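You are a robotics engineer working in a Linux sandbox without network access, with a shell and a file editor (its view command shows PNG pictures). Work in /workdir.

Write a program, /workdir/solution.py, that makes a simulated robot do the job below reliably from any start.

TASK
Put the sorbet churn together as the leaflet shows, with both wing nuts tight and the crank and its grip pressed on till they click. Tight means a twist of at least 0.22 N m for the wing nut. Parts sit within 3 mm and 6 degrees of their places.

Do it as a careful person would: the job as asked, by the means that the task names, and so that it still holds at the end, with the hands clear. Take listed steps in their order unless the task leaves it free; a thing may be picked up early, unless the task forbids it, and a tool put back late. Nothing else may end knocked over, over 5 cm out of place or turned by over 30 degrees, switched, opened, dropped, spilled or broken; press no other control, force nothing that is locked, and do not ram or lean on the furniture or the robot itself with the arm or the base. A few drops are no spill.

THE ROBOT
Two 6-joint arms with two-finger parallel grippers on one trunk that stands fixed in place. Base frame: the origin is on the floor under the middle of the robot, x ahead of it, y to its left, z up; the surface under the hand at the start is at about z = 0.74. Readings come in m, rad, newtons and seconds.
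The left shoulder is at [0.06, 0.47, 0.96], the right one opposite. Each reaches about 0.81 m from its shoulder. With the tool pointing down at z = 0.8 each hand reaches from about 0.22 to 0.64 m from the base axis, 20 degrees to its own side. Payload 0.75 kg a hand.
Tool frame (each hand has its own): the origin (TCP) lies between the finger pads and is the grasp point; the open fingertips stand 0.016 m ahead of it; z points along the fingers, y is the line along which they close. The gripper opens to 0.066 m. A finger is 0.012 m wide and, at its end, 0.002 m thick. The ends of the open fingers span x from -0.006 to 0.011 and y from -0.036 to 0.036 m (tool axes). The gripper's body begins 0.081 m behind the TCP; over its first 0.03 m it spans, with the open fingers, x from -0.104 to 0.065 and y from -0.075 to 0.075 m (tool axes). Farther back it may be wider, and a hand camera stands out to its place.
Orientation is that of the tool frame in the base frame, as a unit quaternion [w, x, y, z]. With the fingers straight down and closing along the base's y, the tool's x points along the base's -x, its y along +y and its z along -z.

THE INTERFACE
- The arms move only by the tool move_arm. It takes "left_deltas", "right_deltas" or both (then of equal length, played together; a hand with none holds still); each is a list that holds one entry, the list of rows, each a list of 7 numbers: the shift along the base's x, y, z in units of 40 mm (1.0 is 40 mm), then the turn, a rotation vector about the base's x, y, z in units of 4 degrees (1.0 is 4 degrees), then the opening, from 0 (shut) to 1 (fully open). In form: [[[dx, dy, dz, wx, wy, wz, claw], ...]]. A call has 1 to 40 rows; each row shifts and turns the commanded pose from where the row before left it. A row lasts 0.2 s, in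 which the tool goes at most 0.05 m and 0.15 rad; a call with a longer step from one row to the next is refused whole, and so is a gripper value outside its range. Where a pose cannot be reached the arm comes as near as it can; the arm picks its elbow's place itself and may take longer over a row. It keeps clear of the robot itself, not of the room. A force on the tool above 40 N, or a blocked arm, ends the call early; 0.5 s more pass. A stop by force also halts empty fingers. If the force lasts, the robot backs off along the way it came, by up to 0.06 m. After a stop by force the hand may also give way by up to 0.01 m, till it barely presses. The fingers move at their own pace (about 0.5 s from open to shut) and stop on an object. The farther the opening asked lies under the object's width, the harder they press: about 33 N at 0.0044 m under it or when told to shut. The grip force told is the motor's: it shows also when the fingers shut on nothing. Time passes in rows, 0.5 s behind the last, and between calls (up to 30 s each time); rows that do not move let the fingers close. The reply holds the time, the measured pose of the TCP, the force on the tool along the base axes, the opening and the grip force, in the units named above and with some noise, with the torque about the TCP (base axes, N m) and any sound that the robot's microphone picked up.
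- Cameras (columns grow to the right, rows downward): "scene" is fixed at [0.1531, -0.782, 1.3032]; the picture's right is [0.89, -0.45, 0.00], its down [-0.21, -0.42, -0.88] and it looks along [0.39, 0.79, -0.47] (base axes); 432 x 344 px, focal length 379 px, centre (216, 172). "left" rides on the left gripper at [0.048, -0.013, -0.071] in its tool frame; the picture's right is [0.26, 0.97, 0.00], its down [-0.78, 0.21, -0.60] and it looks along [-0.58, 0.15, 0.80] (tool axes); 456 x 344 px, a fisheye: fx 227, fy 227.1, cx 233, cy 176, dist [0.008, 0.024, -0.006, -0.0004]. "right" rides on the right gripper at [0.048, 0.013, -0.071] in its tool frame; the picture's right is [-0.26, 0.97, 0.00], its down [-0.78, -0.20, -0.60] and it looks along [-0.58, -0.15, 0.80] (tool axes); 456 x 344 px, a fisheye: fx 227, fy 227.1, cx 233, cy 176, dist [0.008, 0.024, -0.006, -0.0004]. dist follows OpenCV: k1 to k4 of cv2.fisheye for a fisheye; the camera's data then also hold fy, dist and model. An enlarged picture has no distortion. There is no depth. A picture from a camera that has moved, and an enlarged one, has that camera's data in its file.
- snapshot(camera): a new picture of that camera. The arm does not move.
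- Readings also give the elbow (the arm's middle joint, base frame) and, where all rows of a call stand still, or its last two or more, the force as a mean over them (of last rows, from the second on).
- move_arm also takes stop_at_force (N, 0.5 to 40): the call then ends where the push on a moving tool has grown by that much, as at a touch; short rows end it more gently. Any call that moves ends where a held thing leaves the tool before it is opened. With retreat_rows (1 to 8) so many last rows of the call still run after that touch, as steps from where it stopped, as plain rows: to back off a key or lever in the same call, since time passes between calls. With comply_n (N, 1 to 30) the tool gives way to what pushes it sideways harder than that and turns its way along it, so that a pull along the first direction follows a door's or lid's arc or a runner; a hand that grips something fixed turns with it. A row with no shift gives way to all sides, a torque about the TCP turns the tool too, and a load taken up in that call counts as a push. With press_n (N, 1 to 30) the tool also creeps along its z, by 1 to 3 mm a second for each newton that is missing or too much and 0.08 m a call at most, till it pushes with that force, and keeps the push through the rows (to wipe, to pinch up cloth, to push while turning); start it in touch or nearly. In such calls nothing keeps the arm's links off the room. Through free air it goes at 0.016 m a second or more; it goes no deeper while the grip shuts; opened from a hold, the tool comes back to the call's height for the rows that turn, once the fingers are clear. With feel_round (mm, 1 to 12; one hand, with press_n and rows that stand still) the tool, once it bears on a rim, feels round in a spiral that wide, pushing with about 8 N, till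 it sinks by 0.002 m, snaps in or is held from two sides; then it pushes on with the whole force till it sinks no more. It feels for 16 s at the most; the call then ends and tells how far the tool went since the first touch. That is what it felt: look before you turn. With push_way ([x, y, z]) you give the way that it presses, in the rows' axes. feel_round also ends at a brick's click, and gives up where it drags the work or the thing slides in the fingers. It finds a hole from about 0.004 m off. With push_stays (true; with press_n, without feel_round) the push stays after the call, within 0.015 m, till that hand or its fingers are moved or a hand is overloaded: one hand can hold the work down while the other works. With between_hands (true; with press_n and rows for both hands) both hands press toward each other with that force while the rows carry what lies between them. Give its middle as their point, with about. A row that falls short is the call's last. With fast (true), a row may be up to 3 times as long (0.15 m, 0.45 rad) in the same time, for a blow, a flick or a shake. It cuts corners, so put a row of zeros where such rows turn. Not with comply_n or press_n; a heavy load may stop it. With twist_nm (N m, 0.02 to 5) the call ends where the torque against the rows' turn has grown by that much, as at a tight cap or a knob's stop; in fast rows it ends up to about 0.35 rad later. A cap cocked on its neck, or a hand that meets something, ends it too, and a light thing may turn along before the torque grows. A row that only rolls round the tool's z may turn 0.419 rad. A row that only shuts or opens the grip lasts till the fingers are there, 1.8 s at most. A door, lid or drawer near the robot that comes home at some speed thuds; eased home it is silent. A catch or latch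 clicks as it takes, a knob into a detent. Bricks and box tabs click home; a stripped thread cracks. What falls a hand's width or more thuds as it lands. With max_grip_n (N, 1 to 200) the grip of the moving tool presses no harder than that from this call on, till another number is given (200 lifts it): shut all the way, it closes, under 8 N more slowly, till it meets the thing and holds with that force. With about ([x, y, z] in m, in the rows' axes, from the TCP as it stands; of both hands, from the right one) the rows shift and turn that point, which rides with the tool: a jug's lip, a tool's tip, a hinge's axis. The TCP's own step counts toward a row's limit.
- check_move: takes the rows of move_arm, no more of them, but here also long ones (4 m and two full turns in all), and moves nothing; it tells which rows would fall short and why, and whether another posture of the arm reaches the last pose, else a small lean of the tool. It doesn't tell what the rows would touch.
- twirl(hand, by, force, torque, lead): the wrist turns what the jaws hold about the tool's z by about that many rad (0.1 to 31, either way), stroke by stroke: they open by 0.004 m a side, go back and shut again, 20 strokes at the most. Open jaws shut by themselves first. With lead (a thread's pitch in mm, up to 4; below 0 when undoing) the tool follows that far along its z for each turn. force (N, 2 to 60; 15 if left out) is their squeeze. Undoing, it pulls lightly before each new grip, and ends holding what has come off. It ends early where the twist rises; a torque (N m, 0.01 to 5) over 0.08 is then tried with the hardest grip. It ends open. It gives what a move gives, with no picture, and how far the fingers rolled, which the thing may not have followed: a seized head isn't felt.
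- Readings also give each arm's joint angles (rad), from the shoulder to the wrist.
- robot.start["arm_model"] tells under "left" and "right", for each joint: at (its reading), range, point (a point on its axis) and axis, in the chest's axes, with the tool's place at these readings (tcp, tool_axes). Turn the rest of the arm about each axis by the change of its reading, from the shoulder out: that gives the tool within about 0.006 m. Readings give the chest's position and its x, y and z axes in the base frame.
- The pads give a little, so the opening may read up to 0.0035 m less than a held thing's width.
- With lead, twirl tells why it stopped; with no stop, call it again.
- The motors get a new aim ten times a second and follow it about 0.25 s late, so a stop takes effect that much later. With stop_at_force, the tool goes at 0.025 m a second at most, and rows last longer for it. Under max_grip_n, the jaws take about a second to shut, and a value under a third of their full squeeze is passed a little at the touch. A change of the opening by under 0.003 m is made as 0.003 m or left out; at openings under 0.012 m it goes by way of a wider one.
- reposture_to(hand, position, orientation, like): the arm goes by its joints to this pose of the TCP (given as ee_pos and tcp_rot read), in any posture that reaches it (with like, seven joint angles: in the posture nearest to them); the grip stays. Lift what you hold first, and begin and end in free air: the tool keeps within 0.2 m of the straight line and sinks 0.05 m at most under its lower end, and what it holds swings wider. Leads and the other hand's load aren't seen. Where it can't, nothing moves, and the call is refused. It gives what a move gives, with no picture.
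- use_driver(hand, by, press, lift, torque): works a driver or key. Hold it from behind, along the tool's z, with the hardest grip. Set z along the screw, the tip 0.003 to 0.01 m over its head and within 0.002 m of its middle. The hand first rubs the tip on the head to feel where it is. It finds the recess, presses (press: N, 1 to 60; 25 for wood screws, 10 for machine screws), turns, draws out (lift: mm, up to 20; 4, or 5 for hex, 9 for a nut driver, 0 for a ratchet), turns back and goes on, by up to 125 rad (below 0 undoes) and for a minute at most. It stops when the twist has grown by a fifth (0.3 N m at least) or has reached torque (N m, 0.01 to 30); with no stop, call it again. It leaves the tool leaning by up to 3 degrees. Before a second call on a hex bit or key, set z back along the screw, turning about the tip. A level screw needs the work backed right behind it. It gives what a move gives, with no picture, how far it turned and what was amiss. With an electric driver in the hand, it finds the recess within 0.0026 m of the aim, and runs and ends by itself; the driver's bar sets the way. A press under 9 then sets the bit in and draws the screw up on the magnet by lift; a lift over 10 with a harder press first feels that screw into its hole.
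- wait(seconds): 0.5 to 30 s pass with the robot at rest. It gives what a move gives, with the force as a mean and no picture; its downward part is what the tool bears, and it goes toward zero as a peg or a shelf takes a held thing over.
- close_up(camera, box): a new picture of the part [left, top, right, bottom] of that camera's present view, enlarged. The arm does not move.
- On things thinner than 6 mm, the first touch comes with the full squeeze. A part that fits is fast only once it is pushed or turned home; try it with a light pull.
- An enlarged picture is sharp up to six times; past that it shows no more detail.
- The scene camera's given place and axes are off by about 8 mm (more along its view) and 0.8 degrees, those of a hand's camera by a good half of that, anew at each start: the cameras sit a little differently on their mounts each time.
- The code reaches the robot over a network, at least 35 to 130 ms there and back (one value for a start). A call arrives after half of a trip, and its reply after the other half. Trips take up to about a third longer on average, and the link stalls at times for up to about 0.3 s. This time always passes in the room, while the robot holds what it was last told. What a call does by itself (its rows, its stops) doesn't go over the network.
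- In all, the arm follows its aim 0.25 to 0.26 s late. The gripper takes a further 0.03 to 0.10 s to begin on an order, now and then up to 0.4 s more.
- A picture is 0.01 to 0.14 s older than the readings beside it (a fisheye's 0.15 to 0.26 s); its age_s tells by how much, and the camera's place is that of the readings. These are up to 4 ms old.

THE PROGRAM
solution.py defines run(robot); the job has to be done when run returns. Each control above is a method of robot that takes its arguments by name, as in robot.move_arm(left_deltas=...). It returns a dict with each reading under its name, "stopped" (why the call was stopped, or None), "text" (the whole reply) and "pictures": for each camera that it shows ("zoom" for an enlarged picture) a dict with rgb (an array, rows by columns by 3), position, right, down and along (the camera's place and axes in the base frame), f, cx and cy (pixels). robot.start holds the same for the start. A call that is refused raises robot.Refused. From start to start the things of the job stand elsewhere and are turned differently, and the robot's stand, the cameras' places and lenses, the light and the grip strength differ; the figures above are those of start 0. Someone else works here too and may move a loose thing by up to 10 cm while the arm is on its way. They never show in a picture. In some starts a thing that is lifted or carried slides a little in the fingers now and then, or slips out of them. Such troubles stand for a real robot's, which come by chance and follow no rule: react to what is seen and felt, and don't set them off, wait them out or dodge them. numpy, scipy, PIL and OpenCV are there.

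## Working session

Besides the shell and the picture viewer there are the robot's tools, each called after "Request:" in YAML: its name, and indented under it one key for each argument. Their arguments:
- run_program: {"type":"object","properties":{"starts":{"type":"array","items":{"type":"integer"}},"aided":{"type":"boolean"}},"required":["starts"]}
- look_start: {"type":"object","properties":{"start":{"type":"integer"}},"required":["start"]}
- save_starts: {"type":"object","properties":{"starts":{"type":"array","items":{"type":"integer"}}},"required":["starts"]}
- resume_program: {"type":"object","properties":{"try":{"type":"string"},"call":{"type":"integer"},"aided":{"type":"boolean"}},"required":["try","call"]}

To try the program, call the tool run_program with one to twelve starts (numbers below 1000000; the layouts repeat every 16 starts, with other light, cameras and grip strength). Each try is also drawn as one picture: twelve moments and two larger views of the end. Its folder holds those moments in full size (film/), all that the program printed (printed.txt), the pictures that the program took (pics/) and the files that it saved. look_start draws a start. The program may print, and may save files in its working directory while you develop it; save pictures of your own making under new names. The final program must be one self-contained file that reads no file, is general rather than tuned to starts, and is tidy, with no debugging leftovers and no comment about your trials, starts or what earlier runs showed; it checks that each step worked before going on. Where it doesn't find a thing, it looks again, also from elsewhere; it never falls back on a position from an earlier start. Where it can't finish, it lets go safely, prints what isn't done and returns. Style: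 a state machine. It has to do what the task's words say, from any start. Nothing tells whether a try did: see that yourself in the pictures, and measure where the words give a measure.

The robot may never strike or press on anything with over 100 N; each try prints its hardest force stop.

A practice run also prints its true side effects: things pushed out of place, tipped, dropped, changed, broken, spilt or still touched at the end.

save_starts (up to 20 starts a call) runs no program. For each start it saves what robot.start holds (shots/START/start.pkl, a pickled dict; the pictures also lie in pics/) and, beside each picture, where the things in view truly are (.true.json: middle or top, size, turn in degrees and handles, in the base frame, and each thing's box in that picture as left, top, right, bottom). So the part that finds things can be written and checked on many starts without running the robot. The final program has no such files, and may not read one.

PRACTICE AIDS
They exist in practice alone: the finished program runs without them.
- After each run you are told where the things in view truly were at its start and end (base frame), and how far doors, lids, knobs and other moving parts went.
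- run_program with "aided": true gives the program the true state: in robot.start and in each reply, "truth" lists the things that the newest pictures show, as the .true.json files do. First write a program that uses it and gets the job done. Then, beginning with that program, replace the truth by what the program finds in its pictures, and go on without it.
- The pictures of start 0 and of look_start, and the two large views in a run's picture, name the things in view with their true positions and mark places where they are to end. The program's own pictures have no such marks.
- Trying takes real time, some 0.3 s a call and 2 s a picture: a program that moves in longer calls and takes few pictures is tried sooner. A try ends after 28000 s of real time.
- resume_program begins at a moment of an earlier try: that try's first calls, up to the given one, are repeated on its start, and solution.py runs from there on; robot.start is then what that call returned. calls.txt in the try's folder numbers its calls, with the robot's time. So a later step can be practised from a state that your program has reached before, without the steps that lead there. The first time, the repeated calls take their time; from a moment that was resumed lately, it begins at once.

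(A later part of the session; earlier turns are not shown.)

```bash
cd /workdir; cat src/d_arm.py; sed -n 1884,2065p runs/046_start67/log.txt | cut -c1-220
```

```text
# -------------------------------------------------------------------------------------------------------- arms

SAG = 6 * MM


class Stop(Trouble):
    """The robot has ended a move early."""


class Refusal(Trouble):
    """The robot has not begun a move."""


class Arm:
    """One arm with its gripper and camera. Its poses are true ones: the calibration is applied to all readings."""

    def __init__(self, robot, hand):
        self.robot, self.hand, self.claw, self.spread, self.at_rest, self.heard = robot, hand, 1., OPEN, False, ''
        self.note(robot.start)
        self.aim, self.lead, self.slop, self.load = self.read, np.zeros(6), np.ones(6), None
        self.first_picture = robot.start['pictures'][hand]
        self.calibration = Calibration(hand, inv(self.read) @ camera_pose(self.first_picture))
        self.gain = white_balance(self.first_picture)

    def note(self, reply):
        self.read = frame(Rotation.from_quat(np.roll(reply[self.hand + '_tcp_rot'], -1)).as_matrix(),
                          reply[self.hand + '_ee_pos'])
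        self.gap, self.force = reply[self.hand + '_finger_gap'], np.array(reply[self.hand + '_wrist_force'])
        self.heard += reply['text'].partition('heard:')[2].partition('\n')[0]
        return reply

    @property
    def clicked(self):
        """Whether something was heard to click home, and not to pop off again."""
        return max(self.heard.rfind('snap'), self.heard.rfind('click')) > self.heard.rfind('pop')

    @property
    def q(self):
        return inverse(self.hand, self.read) + self.calibration.errors[:6]

    @property
    def tool(self):
        return self.calibration.true(self.read)

    def wrist(self, tool=None):
        """How far the wrist is rolled about the tool's z: now, or at other poses."""
        return SIDE[self.hand] * inverse(self.hand, self.tool if tool is None else tool)[..., 5]

    def reading(self, q):
        """What the tool's pose reads at true joint angles."""
        return forward(self.hand, q - self.calibration.errors[:6])

    def backlash(self, q):
        """How far each joint's aim has to lead it before its friction lets it move; slop is learnt in short moves."""
        reach = ELBOW[0] * np.cos(q[1]) + ELBOW[1] * np.sin(q[1]) + FOREARM * np.sin(q[1] + q[2])
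        return np.array([.15, 1.8 * max(reach, .1), .37, .14, .19, .13]) * DEG * self.slop

    def play(self, aims, longest=.14, **options):
        """Commands one aim after the other, in rows that turn by `longest` rad at the most; returns the last reply."""
        steps = offset(np.concatenate([[self.aim], aims[:-1]]), aims)
        shares = 1 + np.maximum(norm(steps[:, :3]) / .047, norm(steps[:, 3:]) / longest).astype(int)
        steps = np.repeat(steps / shares[:, None], shares, 0) / ([.04] * 3 + [4 * DEG] * 3)
        rows, self.at_rest = np.c_[steps, np.full(len(steps), self.claw)].round(5).tolist(), False
        for k in range(0, len(rows), 40):
            try:
                reply = self.note(self.robot.move_arm(**{self.hand + '_deltas': [rows[k:k + 40]]}, **options))
            except self.robot.Refused as refusal:
                raise Refusal(f'a move was refused: {refusal}')
            self.aim = self.read
            if 'would meet' in reply['text']:
                self.lead = np.zeros(6)
                raise Stop(f'the {self.hand} arm would meet the robot')
            if reply['stopped']:
                break
        else:
            self.aim = self.read if 'out of reach' in reply['text'] else aims[-1]
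        if self.load and not self.load.fills(self.gap):
            raise Trouble(f'the {self.load.part.name} has slipped out of the fingers')
        if reply['stopped'] and not options:
            self.lead = np.zeros(6)
            raise Stop(f'the {self.hand} arm stopped: {reply["stopped"]}')
        return reply

    def follow(self, path, speed, **options):
        """Runs smoothly along joint angles that lie close together, at up to `speed` m a second.

        The aim leads each joint by its backlash, and keeps whatever bias it has besides.
        """
        poses = self.reading(path)
        steps = offset(poses[:-1], poses[1:])
        length = np.r_[0, np.cumsum(np.maximum(norm(steps[:, :3]), .3 * norm(steps[:, 3:])) + 1e-9)]
        rows = int(length[-1] / (.2 * speed)) + 1
        pace = np.minimum(1, np.minimum(np.arange(1, rows + 3), np.arange(rows + 2, 0, -1)) / 3) if rows > 2 else np.ones(rows)
        done = np.cumsum(pace) / pace.sum()
        marks = np.transpose([np.interp(np.r_[0, done] * length[-1], length, column) for column in path.T])
        bias, aims = offset(self.reading(path[0] + self.lead), self.aim), []
        for before, q in zip(marks, marks[1:]):
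            self.lead = np.clip(self.lead + 4 * (q - before), *both(self.backlash(q)))
            aims.append(nudged(self.reading(q + self.lead), bias))
        return self.play(np.array(aims), **options)

    def line(self, pose, speed=.08, **options):
        """Shifts the aim by the straight way from where the tool is to pose."""
        start = self.tool
        way = offset(start, pose)
        path = inverse(self.hand, np.array([nudged(start, k * way) for k in np.linspace(0, 1, 12)]))
        if not within(path[-1], -.12):
            raise Trouble(f'the {self.hand} arm does not reach')
        before = self.lead
        reply = self.follow(path, speed, **options)
        wanted, moved, play = path[-1] - path[0], self.q - path[0], self.backlash(self.q)
        if norm(way[:3]) < .012 and self.force[2] < 8 and not options:
            excess = (moved - wanted) * np.sign(wanted) * (abs(self.lead - before) > play)
            self.slop = np.clip(self.slop * np.clip(1 - .25 * excess / play, .75, 1.1), .3, 1.3)
        lead = np.where(abs(moved) < .15 * DEG, self.lead + wanted - moved, np.sign(moved))
        self.lead = np.clip(np.where(abs(path - path[0]).max(0) > .5 * DEG, self.lead, lead), *both(self.backlash(self.q)))
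        return reply

    def miss(self, pose, point=(0, 0, 0)):
        """The step from the tool's pose to `pose`, told at a point of the tool."""
        return offset(self.tool @ shift(*point), pose @ shift(*point))

    def reach(self, pose):
        """Goes straight to a pose, where nothing should be in the way."""
        self.line(pose)
        if self.force[2] > 12 and self.miss(pose)[2] < -4.5 * MM:
            raise Trouble(f'something is in the way of the {self.hand} hand')

    def settle(self, pose, point=(0, 0, 0), close=.5 * MM):
        """Corrects till a point of the tool is close to where it lies at pose; each try asks a little less.

        A tool that bears on something just over that pose stays at that height.
        """
        for allowed in close * np.arange(1, 3, .2):
            over = -self.miss(pose, point)[2]
            if self.force[2] > 10 and 0 < over < 4 * MM:
                pose = raised(pose, over + .5 * MM)
            miss = self.miss(pose, point)
            if norm(miss[:2]) < allowed and abs(miss[2]) < max(2 * MM, allowed) and norm(miss[3:]) < 18 * allowed:
                break
            self.reach(pose)

    def is_free(self):
        """Notes that nothing touches the arm, which tells where its aim lies."""
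        self.aim = frame(self.aim[:3, :3], self.reading(self.q + self.lead)[:3, 3] + UP * SAG)

    def rise(self, height):
        """Goes straight up, as far as the arm can."""
        poses = raised(self.tool, np.linspace(0, height, 12))
        reached = int(np.cumprod(within(inverse(self.hand, poses[1:]), -.1)).sum())
        for allowed in (0, 12 * MM):
            if reached and self.miss(poses[reached])[2] > allowed:
                self.line(poses[reached])

    def relax(self):
        """Brings the aim back to the tool, so that the arm no longer pushes."""
        self.lead = np.zeros(6)
        self.play(frame(self.aim[:3, :3], np.linspace(self.aim[:3, 3], self.read[:3, 3] + UP * SAG, 6)))

    def press(self, force, **options):
        """Pushes straight down with that force."""
        return self.play(np.array([self.aim] * 5), press_n=force, push_way=[0, 0, -1], **options)

    def ease(self):
        """Lifts the aim after a press, till the arm no longer pushes."""
        for _ in range(8):
            if self.force[2] > 5:
                self.play(np.array([raised(self.aim, (self.force[2] + 3) * .4 * MM)] * 2))
        self.is_free()

    def roll(self, angle, step=.41, **options):
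        """Turns the wrist alone, by `step` rad a row at the most."""
        aims = self.aim @ turn('z', np.linspace(0, angle, int(abs(angle) / step) + 2)[1:])
        try:
            return self.play(aims, .415, **options)
        except Refusal:
            return self.play(aims, **options)

    def spin(self, angle):
        """Rolls the free hand. If it tips in half a turn, that tells how the aim's axis really lies."""
        axis = self.read[:3, 2]
        self.roll(angle)
        if abs(abs(angle) - np.pi) < .8:
            self.aim = nudged(self.aim, np.r_[0, 0, 0, np.cross(axis, self.read[:3, 2]) / 2])

    def grip(self, gap):
        self.claw = min(gap / OPEN, 1.)
        self.play(np.array([self.aim]))

    def unload(self):
        """Notes that the held part stays where it is now, and returns it."""
        load, self.load = self.load, None
        load.part.put(self.tool @ load.pose)
        return load.part

    def look(self, points=None):
        """A picture of the whole view, or enlarged round the points."""
        if not self.at_rest:
            self.note(self.robot.wait(seconds=.5))
            self.at_rest = True
        if points is None:
            return self.posed(self.robot.snapshot(camera=self.hand)['pictures'][self.hand])
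        view = self.posed(self.first_picture)
        uv = view.project(points)
        uv = uv[view.shows(points)]
        if not len(uv) or np.ptp(uv, axis=0).max() > 210:
            return self.look()
        half = max(38, np.ptp(uv, axis=0).max() * .55 + 8)
        middle = np.clip((uv.min(0) + uv.max(0)) / 2, half, view.size - half)
        corners = [int(v) for v in np.r_[middle - half, middle + half]]
        return self.posed(self.robot.close_up(camera=self.hand, box=corners)['pictures']['zoom'])

    def posed(self, data):
        return self.repose(Picture(data, self.gain), self.read, self.gap)

    def repose(self, picture, read, gap):
        tool = self.calibration.true(read)
        picture.pose, picture.fingers, picture.taken = tool @ self.calibration.mount, fingers(tool, gap), (read, gap)
        return picture
== pick crank right cost0.1 lean5/5 [ 305.5 -323.6]->[375.1 -91.3] #1067 cpu201
#1068 t1374 move r  n16 d[-10.3  72.2 -11.1] p[ 309.7 -318.3  816.9] F[6.9, 3.7, -4.3] T-0.07 q-0.84 gap41.7 
  fit695 #1070 crank q0.58 d[ 0.1  0.4 -0.4 -0.  -0.2 -0.2] sd[0.1 0.1 0.5 0.4 0.3 0.1] at[ 305.6 -323.2  739.7] y-91.6
#1071 t1376 move r  n2 d[ -5.2  -5.4 -26.4] p[ 305.9 -321.4  796.1] F[1.8, 1.7, 5.1] T0.02 q-0.86 gap41.7 
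     miss[ 0.1 -0.5 -1.4 -0.2  0.4 -0.5] want[-0.2  4.   0.6] got[-0.   3.5  0.9] lead[ 0.1 -0.4  0.2]>[-0.1  0.4  0.2]
#1072 t1377 move r  n2 d[  0.5  -0.9 -18.2] p[ 304.9 -322.7  776.5] F[-1.3, 0.0, 5.5] T-0.03 q-0.85 gap41.7 
     miss[ 1.5  0.3  1.3 -0.  -0.4 -0.2] want[-0.1  3.5  0. ] got[-0.2  3.7  0.2] lead[-0.1  0.4  0.2]>[-0.1  0.4  0.2]
#1073 t1378 move r  n1 d[ 2.2  1.2 -9.4] p[ 307.  -322.7  767.5] F[-0.7, 0.0, 4.2] T-0.08 q-0.83 gap41.7 
     miss[-0.4 -0.1 -0.7 -0.1  0.1  0.5] want[ 0.1  1.9 -0. ] got[-0.   1.7 -0. ] lead[-0.1  0.4  0.2]>[0.1 0.4 0.1]
#1074 t1378 move r  n1 d[-0.  -0.1 -7.6] p[ 306.2 -323.9  759.2] F[-1.3, -1.5, 4.0] T-0.11 q-0.82 gap41.7 
     miss[0.5 0.9 0.5 0.3 0.  0.1] want[ 0.1  1.5 -0. ] got[0.2 1.6 0.1] lead[0.1 0.4 0.1]>[ 0.1  0.4 -0.1]
#1075 t1380 move r  n1 d[0. 0. 0.] p[ 306.5 -323.7  758.9] F[-0.7, -0.8, 2.9] T-0.06 q-0.82 gap25.5 
#1076 t1381 move r  n6 d[ 1.4  3.6 59.8] p[ 304.4 -322.2  811.8] F[0.2, 0.0, -9.6] T0.02 q-0.85 gap25.5 
     miss[ 0.8  0.1  2.   0.2  0.1 -0.2] want[  0.  -10.1  -1. ] got[ 0.2 -9.8 -0.8] lead[ 0.1  0.4 -0.1]>[ 0.1 -0.4 -0.2]
  fit696 #1078 crank q0.52 d[ 0.5  0.2  0.3  1.1 -1.7  0.3] sd[0.1 0.2 0.4 0.5 0.6 0.1] at[ 305.1 -323.2  792.9] y-91.1
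== insert #1078 cpu201
#1079 t1390 move r  n31 d[ 70.5 230.6 183.9] p[380.6 -89.5 997.4] F[-11.1, -11.7, -4.7] T-0.04 q1.84 gap25.5 
  fit697 #1081 whole q0.46 d[ 0.3 -0.6  0.2 -0.1  0.2  0. ] sd[0.4 0.3 0.2 0.1 0.1 0.1] at[374.5 -91.6 740.3] y137.4
  fit698 #1082 whole q0.45 d[-1.3  0.4 -4.8  0.   0.5 -0.1] sd[0.2 0.4 0.3 0.1 0.1 0.1] at[372.9 -90.6 735.2] y137.2
  fit699 #1082 crank q0.51 d[-0.1  1.1 -0.5  1.7 -1.5 -0.2] sd[0.2 0.2 0.2 0.2 0.3 0.1] at[378.  -88.4 974.4] y121.5
  fit700 #1082 dasher q0.21 d[-0.3  0.  -0.1 -0.  -0.1  1.3] sd[0.4 0.4 0.4 0.1 0.1 1.7] at[374.9 -91.5 761.7] y33.0
  fit701 #1082 dasher q0.19 d[ 0.1 -0.2  0.3  0.1  0.   0.7] sd[0.4 0.4 0.4 0.1 0.1 1.7] at[374.5 -90.4 761.8] y32.5
  fit702 #1082 dasher q0.19 d[ 0.1 -0.2  0.3  0.1  0.   0.7] sd[0.4 0.4 0.4 0.1 0.1 1.7] at[374.5 -90.4 761.8] y32.5
  fit703 #1082 dasher q0.19 d[ 0.2 -0.2  0.3  0.1  0.  -1.2] sd[0.4 0.4 0.4 0.1 0.1 1.8] at[374.5 -90.4 761.8] y42.6
  fit704 #1082 dasher q0.15 d[ 0.1 -0.3  0.4  0.1  0.   0.1] sd[0.4 0.4 0.4 0.1 0.1 2. ] at[374.4 -90.5 761.9] y55.9
  fit705 #1082 dasher q0.17 d[ 0.1 -0.3  0.5  0.1  0.   0.1] sd[0.4 0.4 0.4 0.1 0.1 2. ] at[374.5 -90.5 761.9] y67.9
  fit706 #1082 dasher q0.14 d[ 0.1 -0.2  0.4  0.1  0.   0.3] sd[0.4 0.4 0.4 0.1 0.1 2. ] at[374.5 -90.4 761.9] y80.1
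  fit707 #1082 dasher q0.15 d[ 0.2 -0.2  0.4  0.1  0.1 -0.2] sd[0.4 0.4 0.4 0.1 0.1 1.9] at[374.6 -90.4 761.9] y91.6
  fit708 #1082 dasher q0.24 d[-0.5 -0.4  0.4  0.1 -0.1  0.4] sd[0.4 0.4 0.4 0.1 0.1 1.6] at[373.9 -90.6 761.9] y104.2
  fit709 #1082 dasher q0.18 d[ 0.2 -0.3  0.4  0.1  0.1  0.8] sd[0.4 0.4 0.4 0.1 0.1 1.7] at[374.5 -90.4 761.9] y116.6
  fit710 #1082 dasher q0.23 d[ 0.2 -0.2  0.4  0.1  0.  -0.2] sd[0.4 0.4 0.4 0.1 0.1 1.7] at[374.5 -90.4 761.9] y127.5
  fit711 #1082 dasher q0.15 d[ 0.1 -0.3  0.4  0.1  0.  -0. ] sd[0.4 0.4 0.4 0.1 0.1 2. ] at[374.5 -90.5 761.9] y139.8
  fit712 #1082 dasher q0.15 d[-0.  -0.2  0.3  0.1 -0.   0.3] sd[0.4 0.4 0.4 0.1 0.1 2. ] at[374.3 -90.4 761.8] y152.1
  fit713 #1082 dasher q0.15 d[ 0.1 -0.2  0.3  0.1  0.   0.1] sd[0.4 0.4 0.4 0.1 0.1 2. ] at[374.4 -90.4 761.8] y163.9
  fit714 #1082 dasher q0.16 d[ 0.2 -0.2  0.3  0.1  0.  -0. ] sd[0.4 0.4 0.4 0.1 0.1 1.9] at[374.5 -90.4 761.8] y175.7
  fit715 #1082 dasher q0.10 d[ 0.2 -0.2  0.4  0.1  0.1 -0.3] sd[0.4 0.4 0.4 0.1 0.1 2. ] at[374.6 -90.4 761.9] y-172.6
  fit716 #1082 dasher q0.12 d[-0.  -0.2  0.3  0.1 -0.   0.9] sd[0.4 0.4 0.4 0.1 0.1 1.8] at[374.3 -90.4 761.8] y-159.3
#1083 t1401 move r  n26 d[-5.9 -2.4 -4.8] p[375.5 -91.9 991.5] F[-8.3, -10.3, -3.8] T-0.02 q0.63 gap25.5 
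     miss[-0.2  1.4  0.5  0.7  1.   0.3] want[ 2.2  4.1 -6.4] got[ 2.6  3.7 -5.7] lead[ 0.1  0.7 -0.2]>[ 0.1  0.7 -0.2]
#1084 t1402 move r  n1 d[0.8 0.6 0.8] p[375.1 -90.8 992.5] F[-12.5, -12.7, -5.9] T-0.07 q0.62 gap25.5 
< truncated lines 262-273 >
...092 whole q0.46 d[-1.2 -2.  -6.1 -0.1  0.5 -0.1] sd[0.3 0.6 0.3 0.1 0.1 0.1] at[373.  -93.  733.9] y137.2
  fit724 #1092 crank q0.56 d[-0.3 -0.3  0.9 -0.1 -0.1  0.1] sd[0.1 0.2 0.2 0.4 0.2 0.1] at[373.4 -91.8 967.1] y-165.7
  fit725 #1092 dasher q0.37 d[-0.6  0.  -0.3 -0.  -0.2  0.3] sd[0.4 0.4 0.4 0.1 0.1 1.5] at[374.6 -91.5 762.1] y104.5
  fit726 #1092 dasher q0.33 d[-0.2 -0.4  0.5  0.1 -0.1  0.1] sd[0.4 0.4 0.4 0.1 0.1 1.5] at[374.2 -90.6 761.9] y104.3
#1093 t1411 move r  n1 d[  0.6   2.7 -13. ] p[376.  -91.9 985.4] F[-11.7, -14.4, -6.0] T-0.07 q0.61 gap25.5 
     miss[ 0.1  0.5  0.4  0.1 -0.1 -0.1] want[ 0.1  0.5 -0.5] got[ 0.1  0.6 -0.5] lead[-0.1 -0.8  0.3]>[ 0.1  0.8 -0.3]
#1094 t1412 move r  n1 d[-0.9 -0.6 -4.5] p[375.7 -91.2 981.9] F[3.2, 3.9, 3.4] T0.05 q0.60 gap25.5 
     miss[ 0.4 -0.2  0.9  0.1 -0.1 -0.4] want[ 0.  -0.   0.5] got[0.1 0.1 0.5] lead[ 0.1  0.8 -0.3]>[0.  0.6 0.3]
#1095 t1412 move r  n1 d[ 1.3 -1.1 -5.1] p[376.6 -90.6 980.7] F[9.3, 11.1, 11.9] T0.08 q0.60 gap25.5 
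     miss[-0.5 -0.8 -5.9 -0.3  0.3 -0.3] want[-0.1 -0.1  1.5] got[-0.  -0.2  0.6] lead[0.  0.6 0.3]>[-0.1 -0.8  0.3]
#1096 t1413 move r  n1 d[ -0.4  -0.4 -10.6] p[376.5 -90.7 980.6] F[7.7, 7.3, 18.6] T0.11 q0.61 gap25.5 
     miss[-0.4 -0.7 -4.9 -0.7  0.7  0.4] want[-0.   0.2  0.7] got[ 0.  -0.6  0.9] lead[-0.1 -0.8  0.3]>[-0.1 -0.8  0.3]
#1097 t1430 move r {'press_n': 10, 'push_way': [0, 0, -1], 'feel_round': 4} n5 d[0. 0. 0.] p[372.  -94.  976.9] F[6.7, 4.6, 10.3] T0.04 q0.64 gap25.5 ['the right tool went since the first touch: [-0.0044, -0.0033, -0.003
#1098 t1431 move r  n2 d[0.  0.  5.3] p[371.6 -94.4 977.2] F[-0.6, -4.1, -1.2] T0.01 q0.64 gap25.5 
== click #1098 cpu211
#1099 t1433 move r {'press_n': 7, 'push_way': [0, 0, -1]} n5 d[0. 0. 0.] p[371.5 -93.8 975.5] F[5.1, 2.9, 10.4] T0.01 q0.64 gap25.5 
#1100 t1434 move r {'press_n': 13, 'push_way': [0, 0, -1]} n5 d[0. 0. 0.] p[371.4 -93.8 975. ] F[11.3, 8.1, 16.6] T0.11 q0.64 gap25.5 
#1101 t1436 move r {'press_n': 18, 'push_way': [0, 0, -1]} n5 d[0. 0. 0.] p[371.2 -94.1 974. ] F[9.2, 6.4, 21.0] T0.12 q0.64 gap25.5 
#1102 t1437 move r {'press_n': 22, 'push_way': [0, 0, -1]} n5 d[0. 0. 0.] p[370.8 -93.6 971.2] F[9.3, 7.0, 24.5] T0.05 q0.64 gap25.5 
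#1103 t1439 move r {'press_n': 26, 'push_way': [0, 0, -1]} n5 d[0. 0. 0.] p[370.6 -92.7 969.9] F[7.7, 5.2, 29.1] T0.01 q0.64 gap25.5 
#1104 t1440 move r {'press_n': 29, 'push_way': [0, 0, -1]} n5 d[0. 0. 0.] p[370.4 -92.4 964.6] F[5.3, 1.9, 28.0] T0.0 q0.64 gap25.5 
#1105 t1441 move r  n2 d[ 0.   0.  12.4] p[370.2 -93.7 964.7] F[-1.5, -4.8, 10.5] T-0.05 q0.64 gap25.5 
#1106 t1442 move r  n2 d[0.  0.  5.4] p[370.2 -93.9 964.9] F[-1.1, -5.4, 6.4] T-0.03 q0.64 gap25.5 
#1107 t1443 move r  n2 d[0.  0.  3.8] p[370.1 -94.2 965. ] F[-1.5, -5.2, 2.7] T-0.03 q0.64 gap25.5 
== let_go #1107 cpu211
#1108 t1444 move r  n1 d[0. 0. 0.] p[362.4 -92.8 960.1] F[1.0, 0.4, 3.3] T0.04 q0.64 gap42.3 
#1109 t1446 move r  n6 d[ 0.6  0.5 53. ] p[ 363.3  -92.7 1009.8] F[-11.5, -13.2, -6.2] T-0.05 q0.65 gap42.3 
     miss[-1.1 -0.5  5.3  0.4 -0.3  0.1] want[  0.   -0.3 -10. ] got[ -0.1   0.3 -10. ] lead[-0.1 -0.8  0.3]>[-0.   0.8 -0.3]
#1110 t1447 move r  n1 d[0. 0. 0.] p[ 362.2  -93.1 1010.1] F[-12.0, -13.7, -5.0] T-0.01 q0.65 gap66.0 
== check #1110 cpu211
  fit727 #1112 whole q0.48 d[-0.7 -0.1  1.2  0.1  0.2  0.1] sd[0.3 0.3 0.2 0.1 0.1 0.1] at[373.5 -91.1 741.2] y137.4
  fit728 #1113 whole q0.39 d[-1.6 -0.1 -4.8 -0.1  0.5 -0.1] sd[0.3 0.6 0.4 0.1 0.1 0.1] at[372.6 -91.1 735.2] y137.2
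  fit729 #1113 whole q0.38 d[-1.6  0.1 -4.6 -0.1  0.5 -0.1] sd[0.3 0.6 0.4 0.1 0.1 0.1] at[372.6 -90.9 735.4] y137.2
  fit730 #1113 crank q0.16 d[ 0.8 -0.4  0.   0.2 -3.9 -3.4] sd[0.2 0.2 0.3 0.5 0.4 0.2] at[369.1 -94.7 944.9] y-170.6
  fit731 #1113 crank q0.18 d[ 1.2 -1.4 -2.7 -2.5 -2.6 -1.5] sd[0.2 0.2 0.4 0.4 0.5 0.2] at[375.2 -92.8 941.8] y-168.7
  fit732 #1113 crank q0.18 d[ 1.2 -1.4 -2.7 -2.5 -2.6 -1.5] sd[0.2 0.2 0.4 0.4 0.5 0.2] at[375.2 -92.8 941.8] y-168.7
  fit733 #1113 crank q0.08 d[-0.9 -1.5  4.7  0.5 -1.7 -4. ] sd[0.2 0.2 0.3 0.6 0.6 0.2] at[373.1 -93.  949.3] y-159.2
  fit734 #1113 crank q0.05 d[ 0.5 -4.   3.2 -0.1  0.4 -7.3] sd[0.3 0.3 0.4 0.9 0.8 0.4] at[374.5 -95.5 947.8] y-150.5
  fit735 #1113 crank q0.03 d[ 2.3 -0.1  0.4 -0.2  0.8 -2.2] sd[0.4 0.4 0.3 0.9 0.9 0.6] at[376.3 -91.5 945. ] y-133.4
  fit736 #1113 crank q0.04 d[ 3.8 -1.9 -0.6  1.9 -1.4  3.3] sd[0.4 0.4 0.4 0.7 1.1 0.4] at[377.8 -93.4 944. ] y-115.9
  fit737 #1113 crank q0.07 d[ 0.5 -5.  -2.2 -0.1  0.3  3.2] sd[0.3 0.2 0.4 0.6 1.1 0.3] at[374.6 -96.4 942.3] y-104.0
  fit738 #1113 crank q0.08 d[-3.5 -4.8 -2.3 -0.5 -0.2 -0.1] sd[0.4 0.3 0.4 0.9 1.1 0.6] at[370.5 -96.2 942.2] y-95.3
  fit739 #1113 crank q0.16 d[-3.9 -2.2  2.6 -0.5  0.1  6.6] sd[0.3 0.2 0.5 0.6 0.9 0.3] at[370.2 -93.6 947.2] y-76.6
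  fit740 #1113 crank q0.16 d[-3.9 -2.1  2.7 -0.4  0.1 -5.3] sd[0.3 0.2 0.4 0.5 0.9 0.4] at[370.1 -93.6 947.3] y-76.5
  fit741 #1113 crank q0.07 d[-1.5 -1.8  2.7 -0.5  0.3 -3.2] sd[0.3 0.3 0.4 0.6 0.9 0.4] at[372.6 -93.3 947.3] y-62.4
  fit742 #1113 crank q0.05 d[ 1.4  0.2 -0.5  0.5  1.5  2.6] sd[0.4 0.4 0.4 0.9 0.8 0.3] at[375.4 -91.2 944.1] y-44.6
  fit743 #1113 crank q0.08 d[-1.4 -0.1 -1.8  3.6 -2.  -1. ] sd[0.3 0.4 0.3 0.6 0.6 0.3] at[372.7 -91.6 942.7] y-36.2
  fit744 #1113 crank q0.05 d[ 0.7 -0.8 -0.6  0.4  0.1 -0.5] sd[0.5 0.4 0.4 0.8 1.  0.9] at[374.7 -92.3 944. ] y-23.7
  fit745 #1113 crank q0.08 d[ 0.4 -4.9 -1.8 -0.7  0.6 -0.3] sd[0.3 0.3 0.3 0.9 0.9 0.8] at[374.4 -96.4 942.7] y-11.5
  fit746 #1113 crank q0.11 d[-3.3 -2.6  0.3  1.4  0.4  9.6] sd[0.3 0.2 0.4 0.7 0.9 0.5] at[370.8 -94.  944.9] y10.4
  fit747 #1113 crank q0.14 d[-3.9 -2.3  2.9 -1.2 -0.   0.1] sd[0.3 0.2 0.5 0.7 0.9 0.5] at[370.1 -93.7 947.5] y12.9
  fit748 #1113 crank q0.15 d[ -3.9  -2.4   2.9  -1.1  -0.2 -10.8] sd[0.2 0.2 0.5 0.7 0.8 0.5] at[370.2 -93.8 947.4] y14.0
  fit749 #1113 crank q0.05 d[ 0.9 -5.5  0.1  0.1  0.2  1.1] sd[0.4 0.3 0.4 0.9 0.9 0.7] at[374.9 -96.9 944.7] y37.9
  fit750 #1113 crank q0.06 d[-1.1 -0.9 -2.3  4.1 -2.   2.6] sd[0.4 0.4 0.4 0.7 0.8 0.5] at[372.9 -92.4 942.3] y51.3
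  fit751 #1113 crank q0.04 d[ 3.9 -0.5  0.4 -0.7  0.6  0.1] sd[0.3 0.4 0.4 0.8 0.9 0.4] at[377.9 -92.  945. ] y60.9
  fit752 #1113 crank q0.04 d[ 0.8 -2.2 -1.1  0.1  0.  -1.8] sd[0.4 0.4 0.4 0.8 1.1 0.5] at[374.8 -93.6 943.5] y71.0
  fit753 #1113 crank q0.08 d[-0.8 -4.2  0.7 -0.   0.1  3.1] sd[0.3 0.3 0.4 0.7 0.8 0.3] at[373.3 -95.6 945.3] y87.9
  fit754 #1113 crank q0.11 d[-2.9 -2.6  0.   0.7  0.1 -3.9] sd[0.3 0.2 0.4 0.5 0.9 0.3] at[371.1 -94.  944.6] y92.9
  fit755 #1113 crank q0.12 d[-3.9 -2.4  2.9 -1.2 -0.  -4.3] sd[0.2 0.2 0.4 0.5 0.8 0.2] at[370.1 -93.8 947.5] y104.5
  fit756 #1113 crank q0.06 d[-2.7 -1.7  0.8  0.8 -0.5 -8.1] sd[0.3 0.2 0.5 0.5 0.7 0.3] at[371.3 -93.2 945.4] y112.7
  fit757 #1113 crank q0.05 d[ 0.7  0.5 -0.5  1.9  1.5  3.9] sd[0.4 0.3 0.3 0.7 0.8 0.4] at[374.7 -90.9 944. ] y136.7
  fit758 #1113 crank q0.06 d[ 1.9 -2.9  2.5  0.1 -0.   3.9] sd[0.3 0.3 0.4 0.8 0.6 0.4] at[376.  -94.4 947. ] y148.7
  fit759 #1113 crank q0.07 d[ 1.3 -0.8 -0.4 -0.4  0.4  2.7] sd[0.2 0.3 0.3 0.6 0.3 0.3] at[375.3 -92.3 944.2] y159.5
  fit760 #1113 crank q0.07 d[ 0.3 -4.9 -2.  -0.5  0.6 -2. ] sd[0.2 0.2 0.3 0.7 0.5 0.4] at[374.3 -96.3 942.6] y166.8
  fit761 #1113 crank q0.08 d[-2.8 -4.8 -1.8 -1.2  0.9 -3.9] sd[0.2 0.2 0.3 0.6 0.6 0.2] at[371.2 -96.3 942.8] y176.9
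  fit762 #1113 crank q0.16 d[-4.  -1.4 -2.8 -1.3 -3.1 -1.9] sd[0.2 0.2 0.3 0.5 0.6 0.2] at[370.  -92.9 959.7] y-169.1
  fit763 #1113 crank q0.06 d[-4.3 -1.6 -1.8  0.5 -0.7 -1.8] sd[0.2 0.2 0.4 0.6 0.7 0.3] at[369.7 -93.  960.8] y-157.0
  fit764 #1113 crank q0.04 d[ 0.7  2.4  4.6 -0.6  0.2 -1.1] sd[0.2 0.3 0.4 0.9 0.8 0.4] at[374.7 -89.1 967.2] y-144.3
  fit765 #1113 crank q0.03 d[ 0.2 -0.6 -0.1 -0.2 -0.1  2.7] sd[0.5 0.4 0.4 0.7 1.1 0.5] at[374.3 -92.1 962.4] y-128.5
  fit766 #1113 crank q0.03 d[ 0.2 -0.7 -2.5  1.1  0.1  3.7] sd[0.5 0.4 0.4 0.7 1.2 0.5] at[374.2 -92.2 960.1] y-115.5
  fit767 #1113 crank q0.05 d[-0.  -4.2 -4.2  0.7  0.7  1.8] sd[0.4 0.4 0.4 0.6 1.1 0.6] at[374.  -95.7 958.3] y-105.4
  fit768 #1113 crank q0.08 d[-0.3 -2.  -3.4 -1.6 -1.1  7.8] sd[0.3 0.3 0.4 0.9 1.  0.8] at[373.7 -93.5 959.2] y-87.4
  fit769 #1113 crank q0.15 d[-4.7 -1.6 -2.  -0.6 -1.4  3.2] sd[0.3 0.2 0.4 0.7 1.  0.6] at[369.3 -93.  960.6] y-80.0
  fit770 #1113 crank q0.16 d[-4.  -1.9 -2.5 -0.7 -2.3 -5.9] sd[0.2 0.2 0.4 0.7 0.8 0.5] at[370.1 -93.4 960.1] y-77.1
  fit771 #1113 crank q0.06 d[-1.6  1.  -0.1 -0.6 -0.4 -5.5] sd[0.3 0.3 0.5 0.6 1.  0.4] at[372.4 -90.5 962.5] y-64.7
  fit772 #1113 crank q0.05 d[ 3.   0.3  0.1 -0.1  0.2 -2. ] sd[0.3 0.3 0.7 0.9 0.9 0.4] at[377.  -91.1 962.7] y-49.2
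  fit773 #1113 crank q0.04 d[ 1.5 -5.5 -2.8 -0.6  0.2 -4.3] sd[0.4 0.3 0.4 1.  1.1 0.6] at[375.5 -97.  959.8] y-39.5
  fit774 #1113 crank q0.03 d[-1.2 -0.2 -1.8  0.  -0.8 -1.8] sd[0.6 0.5 0.4 1.1 1.  0.9] at[372.9 -91.7 960.8] y-25.0
  fit775 #1113 crank q0.06 d[ 0.6 -3.4 -4.1  0.4 -0.6  2.9] sd[0.3 0.4 0.4 1.  1.  1.3] at[374.6 -94.8 958.4] y-8.3
  fit776 #1113 crank q0.11 d[-1.5 -1.  -2.4 -0.5 -1.9  8. ] sd[0.3 0.2 0.3 0.7 0.8 0.6] at[372.5 -92.5 960.2] y8.8
  fit777 #1113 crank q0.14 d[-4.6 -1.6 -1.8 -0.8 -2.  -2.4] sd[0.3 0.2 0.4 0.7 0.8 0.6] at[369.5 -93.  960.7] y10.4
  fit778 #1113 crank q0.16 d[ -3.9  -2.   -3.   -1.2  -1.9 -11.6] sd[0.2 0.2 0.4 0.7 0.7 0.5] at[370.1 -93.4 959.6] y13.2
  fit779 #1113 crank q0.06 d[-2.4  1.3  1.7 -0.1  1.1 -9.9] sd[0.3 0.3 0.6 1.  0.9 1. ] at[371.6 -90.2 964.3] y26.9
  fit780 #1113 crank q0.03 d[ 1.1  1.4  3.4  0.  -0.4 -5.1] sd[0.3 0.4 0.4 1.2 1.2 1. ] at[375.1 -90.1 965.9] y43.7
  fit781 #1113 crank q0.04 d[-3.6  2.9  0.6 -0.3  0.3 -8. ] sd[0.3 0.4 0.5 1.1 1.  0.4] at[370.5 -88.5 963.2] y52.8
  fit782 #1113 crank q0.03 d[-0.6 -5.2 -1.2  1.  -0.4 -2.6] sd[0.4 0.3 0.3 0.6 1.2 0.6] at[373.5 -96.6 961.4] y70.2
  fit783 #1113 crank q0.06 d[-0.4 -2.  -3.  -0.2 -0.8  3.5] sd[0.3 0.3 0.4 0.3 0.9 0.3] at[373.7 -93.4 959.6] y88.3
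  fit784 #1113 crank q0.10 d[-1.1 -1.1 -2.7  1.2 -1.  -1.2] sd[0.2 0.2 0.4 0.4 0.8 0.4] at[373.  -92.5 959.9] y95.6
  fit785 #1113 crank q0.09 d[-3.7 -1.6  0.5 -1.1 -0.1 -2.8] sd[0.2 0.2 0.4 0.6 0.8 0.2] at[370.3 -93.  963.1] y106.0
  fit786 #1113 crank q0.06 d[-2.   0.8  3.   0.7 -0.1 -6.8] sd[0.2 0.2 0.5 0.7 0.8 0.3] at[372.  -90.7 965.6] y114.0
  fit787 #1113 crank q0.05 d[-3.5  0.1 -0.7  1.3  0.5 -2.6] sd[0.3 0.3 0.3 0.7 0.8 0.2] at[370.5 -91.3 961.8] y130.2
  fit788 #1113 crank q0.07 d[ 0.1  0.4  0.1  1.4  0.5 -2.4] sd[0.3 0.3 0.4 0.8 0.6 0.4] at[374.1 -91.  962.7] y142.4
  fit789 #1113 crank q0.05 d[-0.9 -1.7  0.6  0.  -2.2 -4.4] sd[0.3 0.3 0.3 0.7 0.4 0.2] at[373.1 -93.2 963.1] y152.4
  fit790 #1113 crank q0.06 d[-1.1 -0.8 -1.3  0.5 -2.5 -3.7] sd[0.3 0.3 0.3 0.7 0.5 0.2] at[372.9 -92.3 961.3] y165.0
  fit791 #1113 crank q0.12 d[-5.1 -2.1 -3.5 -2.6 -2.3  4.7] sd[0.2 0.3 0.3 0.8 0.5 0.2] at[368.9 -93.5 959.1] y-174.4
  fit792 #1113 crank q0.15 d[-1.8 -1.2 -1.5 -1.  -1.7 -1.7] sd[0.2 0.2 0.4 0.6 0.9 0.2] at[372.2 -92.7 953.1] y-168.9
  fit793 #1113 crank q0.07 d[-4.7 -1.9 -0.4  0.5  4.1 -2. ] sd[0.2 0.2 0.3 0.6 0.7 0.3] at[369.4 -93.3 954.2] y-157.2
  fit794 #1113 crank q0.05 d[-4.  -2.4  2.4 -0.1 -0.3 -1.9] sd[0.2 0.3 0.4 0.8 0.9 0.4] at[370.1 -93.9 957. ] y-145.1
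  fit795 #1113 crank q0.04 d[-3.2 -1.7  4.7  0.9  0.3  1.4] sd[0.3 0.4 0.4 0.7 1.  0.5] at[370.8 -93.2 959.3] y-129.8
  fit796 #1113 crank q0.05 d[-4.   0.5  3.6  2.  -0.9  7.3] sd[0.3 0.5 0.4 0.5 0.9 0.3] at[370.  -91.  958.2] y-111.9
  fit797 #1113 crank q0.08 d[-4.4 -3.8 -0.7 -0.6  0.2  4.9] sd[0.3 0.3 0.3 0.5 1.  0.5] at[369.7 -95.2 953.8] y-102.3
  fit798 #1113 crank q0.13 d[-6.4 -2.2  2.  -0.   1.7  7. ] sd[0.3 0.2 0.4 0.8 1.  0.6] at[367.6 -93.6 956.6] y-88.2
  fit799 #1113 crank q0.15 d[-3.9 -1.7  1.5 -0.5 -1.1  5.1] sd[0.4 0.2 0.4 0.7 1.2 0.6] at[370.1 -93.1 956.1] y-78.1
  fit800 #1113 crank q0.14 d[-3.8 -2.1  1.2 -1.8 -1.3 -5.6] sd[0.2 0.2 0.4 0.7 0.9 0.5] at[370.3 -93.5 955.7] y-76.8
  fit801 #1113 crank q0.09 d[-5.3 -1.3  3.1  0.9  0.9 -5.1] sd[0.2 0.3 0.4 0.6 0.8 0.4] at[368.7 -92.7 957.7] y-64.3
  fit802 #1113 crank q0.06 d[-3.4 -1.3  4.9  1.1  1.   5.8] sd[0.3 0.4 0.4 1.  0.9 0.4] at[370.6 -92.8 959.4] y-41.4
  fit803 #1113 crank q0.04 d[-3.2 -2.7  3.8  0.4  0.  -1.9] sd[0.3 0.5 0.4 1.1 1.  0.6] at[370.8 -94.2 958.4] y-37.1
  fit804 #1113 crank q0.05 d[-3.7 -1.6  2.4 -0.6  0.4 -0.3] sd[0.3 0.4 0.4 1.  0.9 0.9] at[370.4 -93.1 957. ] y-23.5
  fit805 #1113 crank q0.09 d[-4.7 -4.4 -1.2  0.2  0.3  4. ] sd[0.3 0.3 0.4 0.9 0.8 1. ] at[369.3 -95.8 953.4] y-7.2
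  fit806 #1113 crank q0.12 d[-4.6 -1.7  1.2 -0.6 -0.7  8.3] sd[0.4 0.2 0.4 0.8 1.  0.6] at[369.4 -93.1 955.8] y9.1
  fit807 #1113 crank q0.13 d[-4.2 -1.9 -0.4 -0.9 -0.1 -0.7] sd[0.3 0.2 0.5 0.7 0.8 0.5] at[369.9 -93.4 954.2] y12.1
  fit808 #1113 crank q0.16 d[ -3.8  -2.1   1.3  -2.   -1.1 -11.2] sd[0.2 0.2 0.4 0.7 0.7 0.5] at[370.2 -93.6 955.9] y13.6
  fit809 #1113 crank q0.03 d[-2.1 -0.8  0.3  0.1  0.2 -1.7] sd[0.4 0.4 0.5 1.2 1.1 1.1] at[371.9 -92.3 954.9] y35.1
  fit810 #1113 crank q0.03 d[ 2.5  1.  -1.7  0.3 -0.1 -1.4] sd[0.4 0.4 0.5 1.1 1.  0.6] at[376.5 -90.5 952.8] y47.4
  fit811 #1113 crank q0.04 d[ 0.   2.7  1.4 -0.4  0.2 -3.4] sd[0.4 0.5 0.5 0.9 1.  0.6] at[374.1 -88.7 955.9] y57.4
  fit812 #1113 crank q0.04 d[-3.5 -3.1  1.2  0.5 -0.3 -4.1] sd[0.3 0.3 0.3 0.5 0.9 0.5] at[370.5 -94.5 955.8] y68.7
  fit813 #1113 crank q0.08 d[-5.1 -4.3 -0.6 -0.8  1.1  0. ] sd[0.2 0.2 0.4 0.4 0.9 0.3] at[368.9 -95.8 953.9] y84.8
  fit814 #1113 crank q0.11 d[-4.  -2.9 -2.1 -0.7  1.1 -4.2] sd[0.3 0.2 0.5 0.7 0.9 0.3] at[370.  -94.4 952.5] y92.6
  fit815 #1113 crank q0.11 d[-4.1 -1.7  1.3  0.6  0.6 -3.1] sd[0.2 0.2 0.3 0.4 0.7 0.2] at[369.9 -93.2 955.9] y105.7
  fit816 #1113 crank q0.08 d[-4.3 -1.7  1.4 -0.2  0.8 -8.6] sd[0.3 0.2 0.4 0.4 0.8 0.2] at[369.7 -93.1 955.9] y112.2
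  fit817 #1113 crank q0.06 d[-3.1 -5.6  1.4  1.5  0.1 -1.3] sd[0.2 0.3 0.4 0.6 0.6 0.3] at[371.  -97.1 955.9] y131.5
  fit818 #1113 crank q0.06 d[-3.3  0.7  3.  -1.2 -0.4 -3.3] sd[0.2 0.3 0.4 0.7 0.5 0.3] at[370.7 -90.7 957.5] y141.5
  fit819 #1113 crank q0.12 d[-2.8 -4.   1.7 -0.3 -7.5 -3.9] sd[0.2 0.3 0.3 0.6 0.3 0.2] at[371.2 -95.5 956.2] y152.7
  fit820 #1113 crank q0.07 d[-3.3 -3.3 -0.1 -0.3 -2.6 -6.1] sd[0.2 0.2 0.3 0.6 0.5 0.2] at[370.7 -94.8 954.5] y162.7
  fit821 #1113 crank q0.10 d[-3.9 -3.8  0.8 -2.8 -3.9  0.3] sd[0.2 0.2 0.3 0.6 0.4 0.2] at[370.1 -95.2 955.4] y-178.8
  TROUBLE check the crank is not where it was
== recover #1113 cpu228
#1114 t1467 move r  n6 d[ 0.5 -0.6 54.9] p[ 363.7  -92.3 1064.7] F[-12.9, -15.8, -10.0] T-0.08 q0.67 gap66.0 
     miss[-1.2 -1.6  0.3 -0.2  0.2  0. ] want[  0.    2.8 -15.4] got[  0.    3.1 -16. ] lead[-0.   0.8 -0.3]>[-0.1  0.8 -0.3]
#1115 t1471 move l  n19 d[-148.3  511.2   12.7] p[ 202.5  686.5 1142.1] F[2.6, 3.3, -2.3] T-0.05 q0.07 gap65.7 
#1116 t1474 move r  n7 d[-43.4 -57.   17.9] p[ 320.3 -146.9 1078.3] F[8.7, 10.9, 5.6] T0.0 q0.17 gap66.0 
```

```bash
cd /workdir; sed -n 1921,1938p runs/046_start67/log.txt | cut -c1-260; grep '^#1097' runs/046_start67/log.txt; python3 dev/m.py 046_start67 699 700 708 719 724 725 730 762; cat dev/m.py
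```

```text
#1083 t1401 move r  n26 d[-5.9 -2.4 -4.8] p[375.5 -91.9 991.5] F[-8.3, -10.3, -3.8] T-0.02 q0.63 gap25.5 
     miss[-0.2  1.4  0.5  0.7  1.   0.3] want[ 2.2  4.1 -6.4] got[ 2.6  3.7 -5.7] lead[ 0.1  0.7 -0.2]>[ 0.1  0.7 -0.2]
#1084 t1402 move r  n1 d[0.8 0.6 0.8] p[375.1 -90.8 992.5] F[-12.5, -12.7, -5.9] T-0.07 q0.62 gap25.5 
     miss[ 0.3  0.3 -0.3  0.2  0.2 -0.3] want[-0.4  0.4 -0.7] got[-0.2  0.3 -0.6] lead[ 0.1  0.7 -0.2]>[-0.1  0.7 -0.2]
  fit717 #1086 whole q0.51 d[-0.6 -0.7  0.8 -0.   0.2  0. ] sd[0.3 0.3 0.2 0.1 0.1 0.1] at[373.5 -91.7 740.8] y137.4
  fit718 #1087 whole q0.45 d[-1.1 -1.1 -5.7 -0.1  0.5 -0.1] sd[0.3 0.6 0.3 0.1 0.1 0.1] at[373.  -92.1 734.3] y137.2
  fit719 #1087 crank q0.57 d[ 0.3  0.8  0.8 -0.2  0.  -0.3] sd[0.1 0.2 0.2 0.4 0.2 0.1] at[373.5 -90.6 971.5] y-165.8
  fit720 #1087 dasher q0.32 d[-0.6 -0.2  0.1  0.1 -0.2  0. ] sd[0.4 0.4 0.4 0.1 0.1 1.5] at[374.5 -91.7 762. ] y104.2
  fit721 #1087 dasher q0.35 d[-0.4 -0.6  0.9  0.2 -0.1 -0. ] sd[0.4 0.4 0.4 0.1 0.1 1.6] at[374.  -90.8 762.3] y104.2
#1088 t1406 move r  n1 d[-1.3 -2.4  4.6] p[375.1 -90.9 985.2] F[15.2, 17.0, 3.1] T0.03 q0.61 gap25.5 
     miss[ 0.3 -0.8  1.7  0.1 -0.2  0.1] want[-0.3 -0.5  1.9] got[-0.2 -0.2  1.7] lead[-0.1  0.7 -0.2]>[-0.1 -0.8  0.2]
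#1089 t1407 move r  n1 d[ 0.5 -1.1  1.5] p[375.4 -91.8 987.3] F[15.4, 16.3, 2.1] T0.0 q0.61 gap25.5 
     miss[ 0.   0.1 -0.4 -0.2  0.1  0.1] want[-0.1 -0.3  0.1] got[-0.1 -0.5  0.4] lead[-0.1 -0.8  0.2]>[-0.1 -0.8  0.3]
  fit722 #1091 whole q0.51 d[-0.5  0.1  0.8  0.1  0.2  0. ] sd[0.3 0.3 0.2 0.1 0.1 0.1] at[373.7 -90.9 740.8] y137.3
  fit723 #1092 whole q0.46 d[-1.2 -2.  -6.1 -0.1  0.5 -0.1] sd[0.3 0.6 0.3 0.1 0.1 0.1] at[373.  -93.  733.9] y137.2
  fit724 #1092 crank q0.56 d[-0.3 -0.3  0.9 -0.1 -0.1  0.1] sd[0.1 0.2 0.2 0.4 0.2 0.1] at[373.4 -91.8 967.1] y-165.7
  fit725 #1092 dasher q0.37 d[-0.6  0.  -0.3 -0.  -0.2  0.3] sd[0.4 0.4 0.4 0.1 0.1 1.5] at[374.6 -91.5 762.1] y104.5
  fit726 #1092 dasher q0.33 d[-0.2 -0.4  0.5  0.1 -0.1  0.1] sd[0.4 0.4 0.4 0.1 0.1 1.5] at[374.2 -90.6 761.9] y104.3
#1097 t1430 move r {'press_n': 10, 'push_way': [0, 0, -1], 'feel_round': 4} n5 d[0. 0. 0.] p[372.  -94.  976.9] F[6.7, 4.6, 10.3] T0.04 q0.64 gap25.5 ['the right tool went since the first touch: [-0.0044, -0.0033, -0.0037]']
import cv2,numpy as np,glob,sys
ims=[];run=sys.argv[1]
for n in map(int,sys.argv[2:]):
    im=cv2.imread(glob.glob(f'/workdir/runs/{run}*/fits/{n:03d}_*.jpg')[0])
    for k in range(0,im.shape[1],456): ims.append(cv2.putText(im[:,k:k+456].copy(),str(n),(3,14),0,.5,(0,255,255)))
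cols=min(len(ims),3 if len(ims) in(5,6,9) else 4);ims+=[ims[0]*0]*(-len(ims)%cols)
cv2.imwrite('/workdir/v/a.png',np.vstack([np.hstack(ims[i:i+cols]) for i in range(0,len(ims),cols)]))
```

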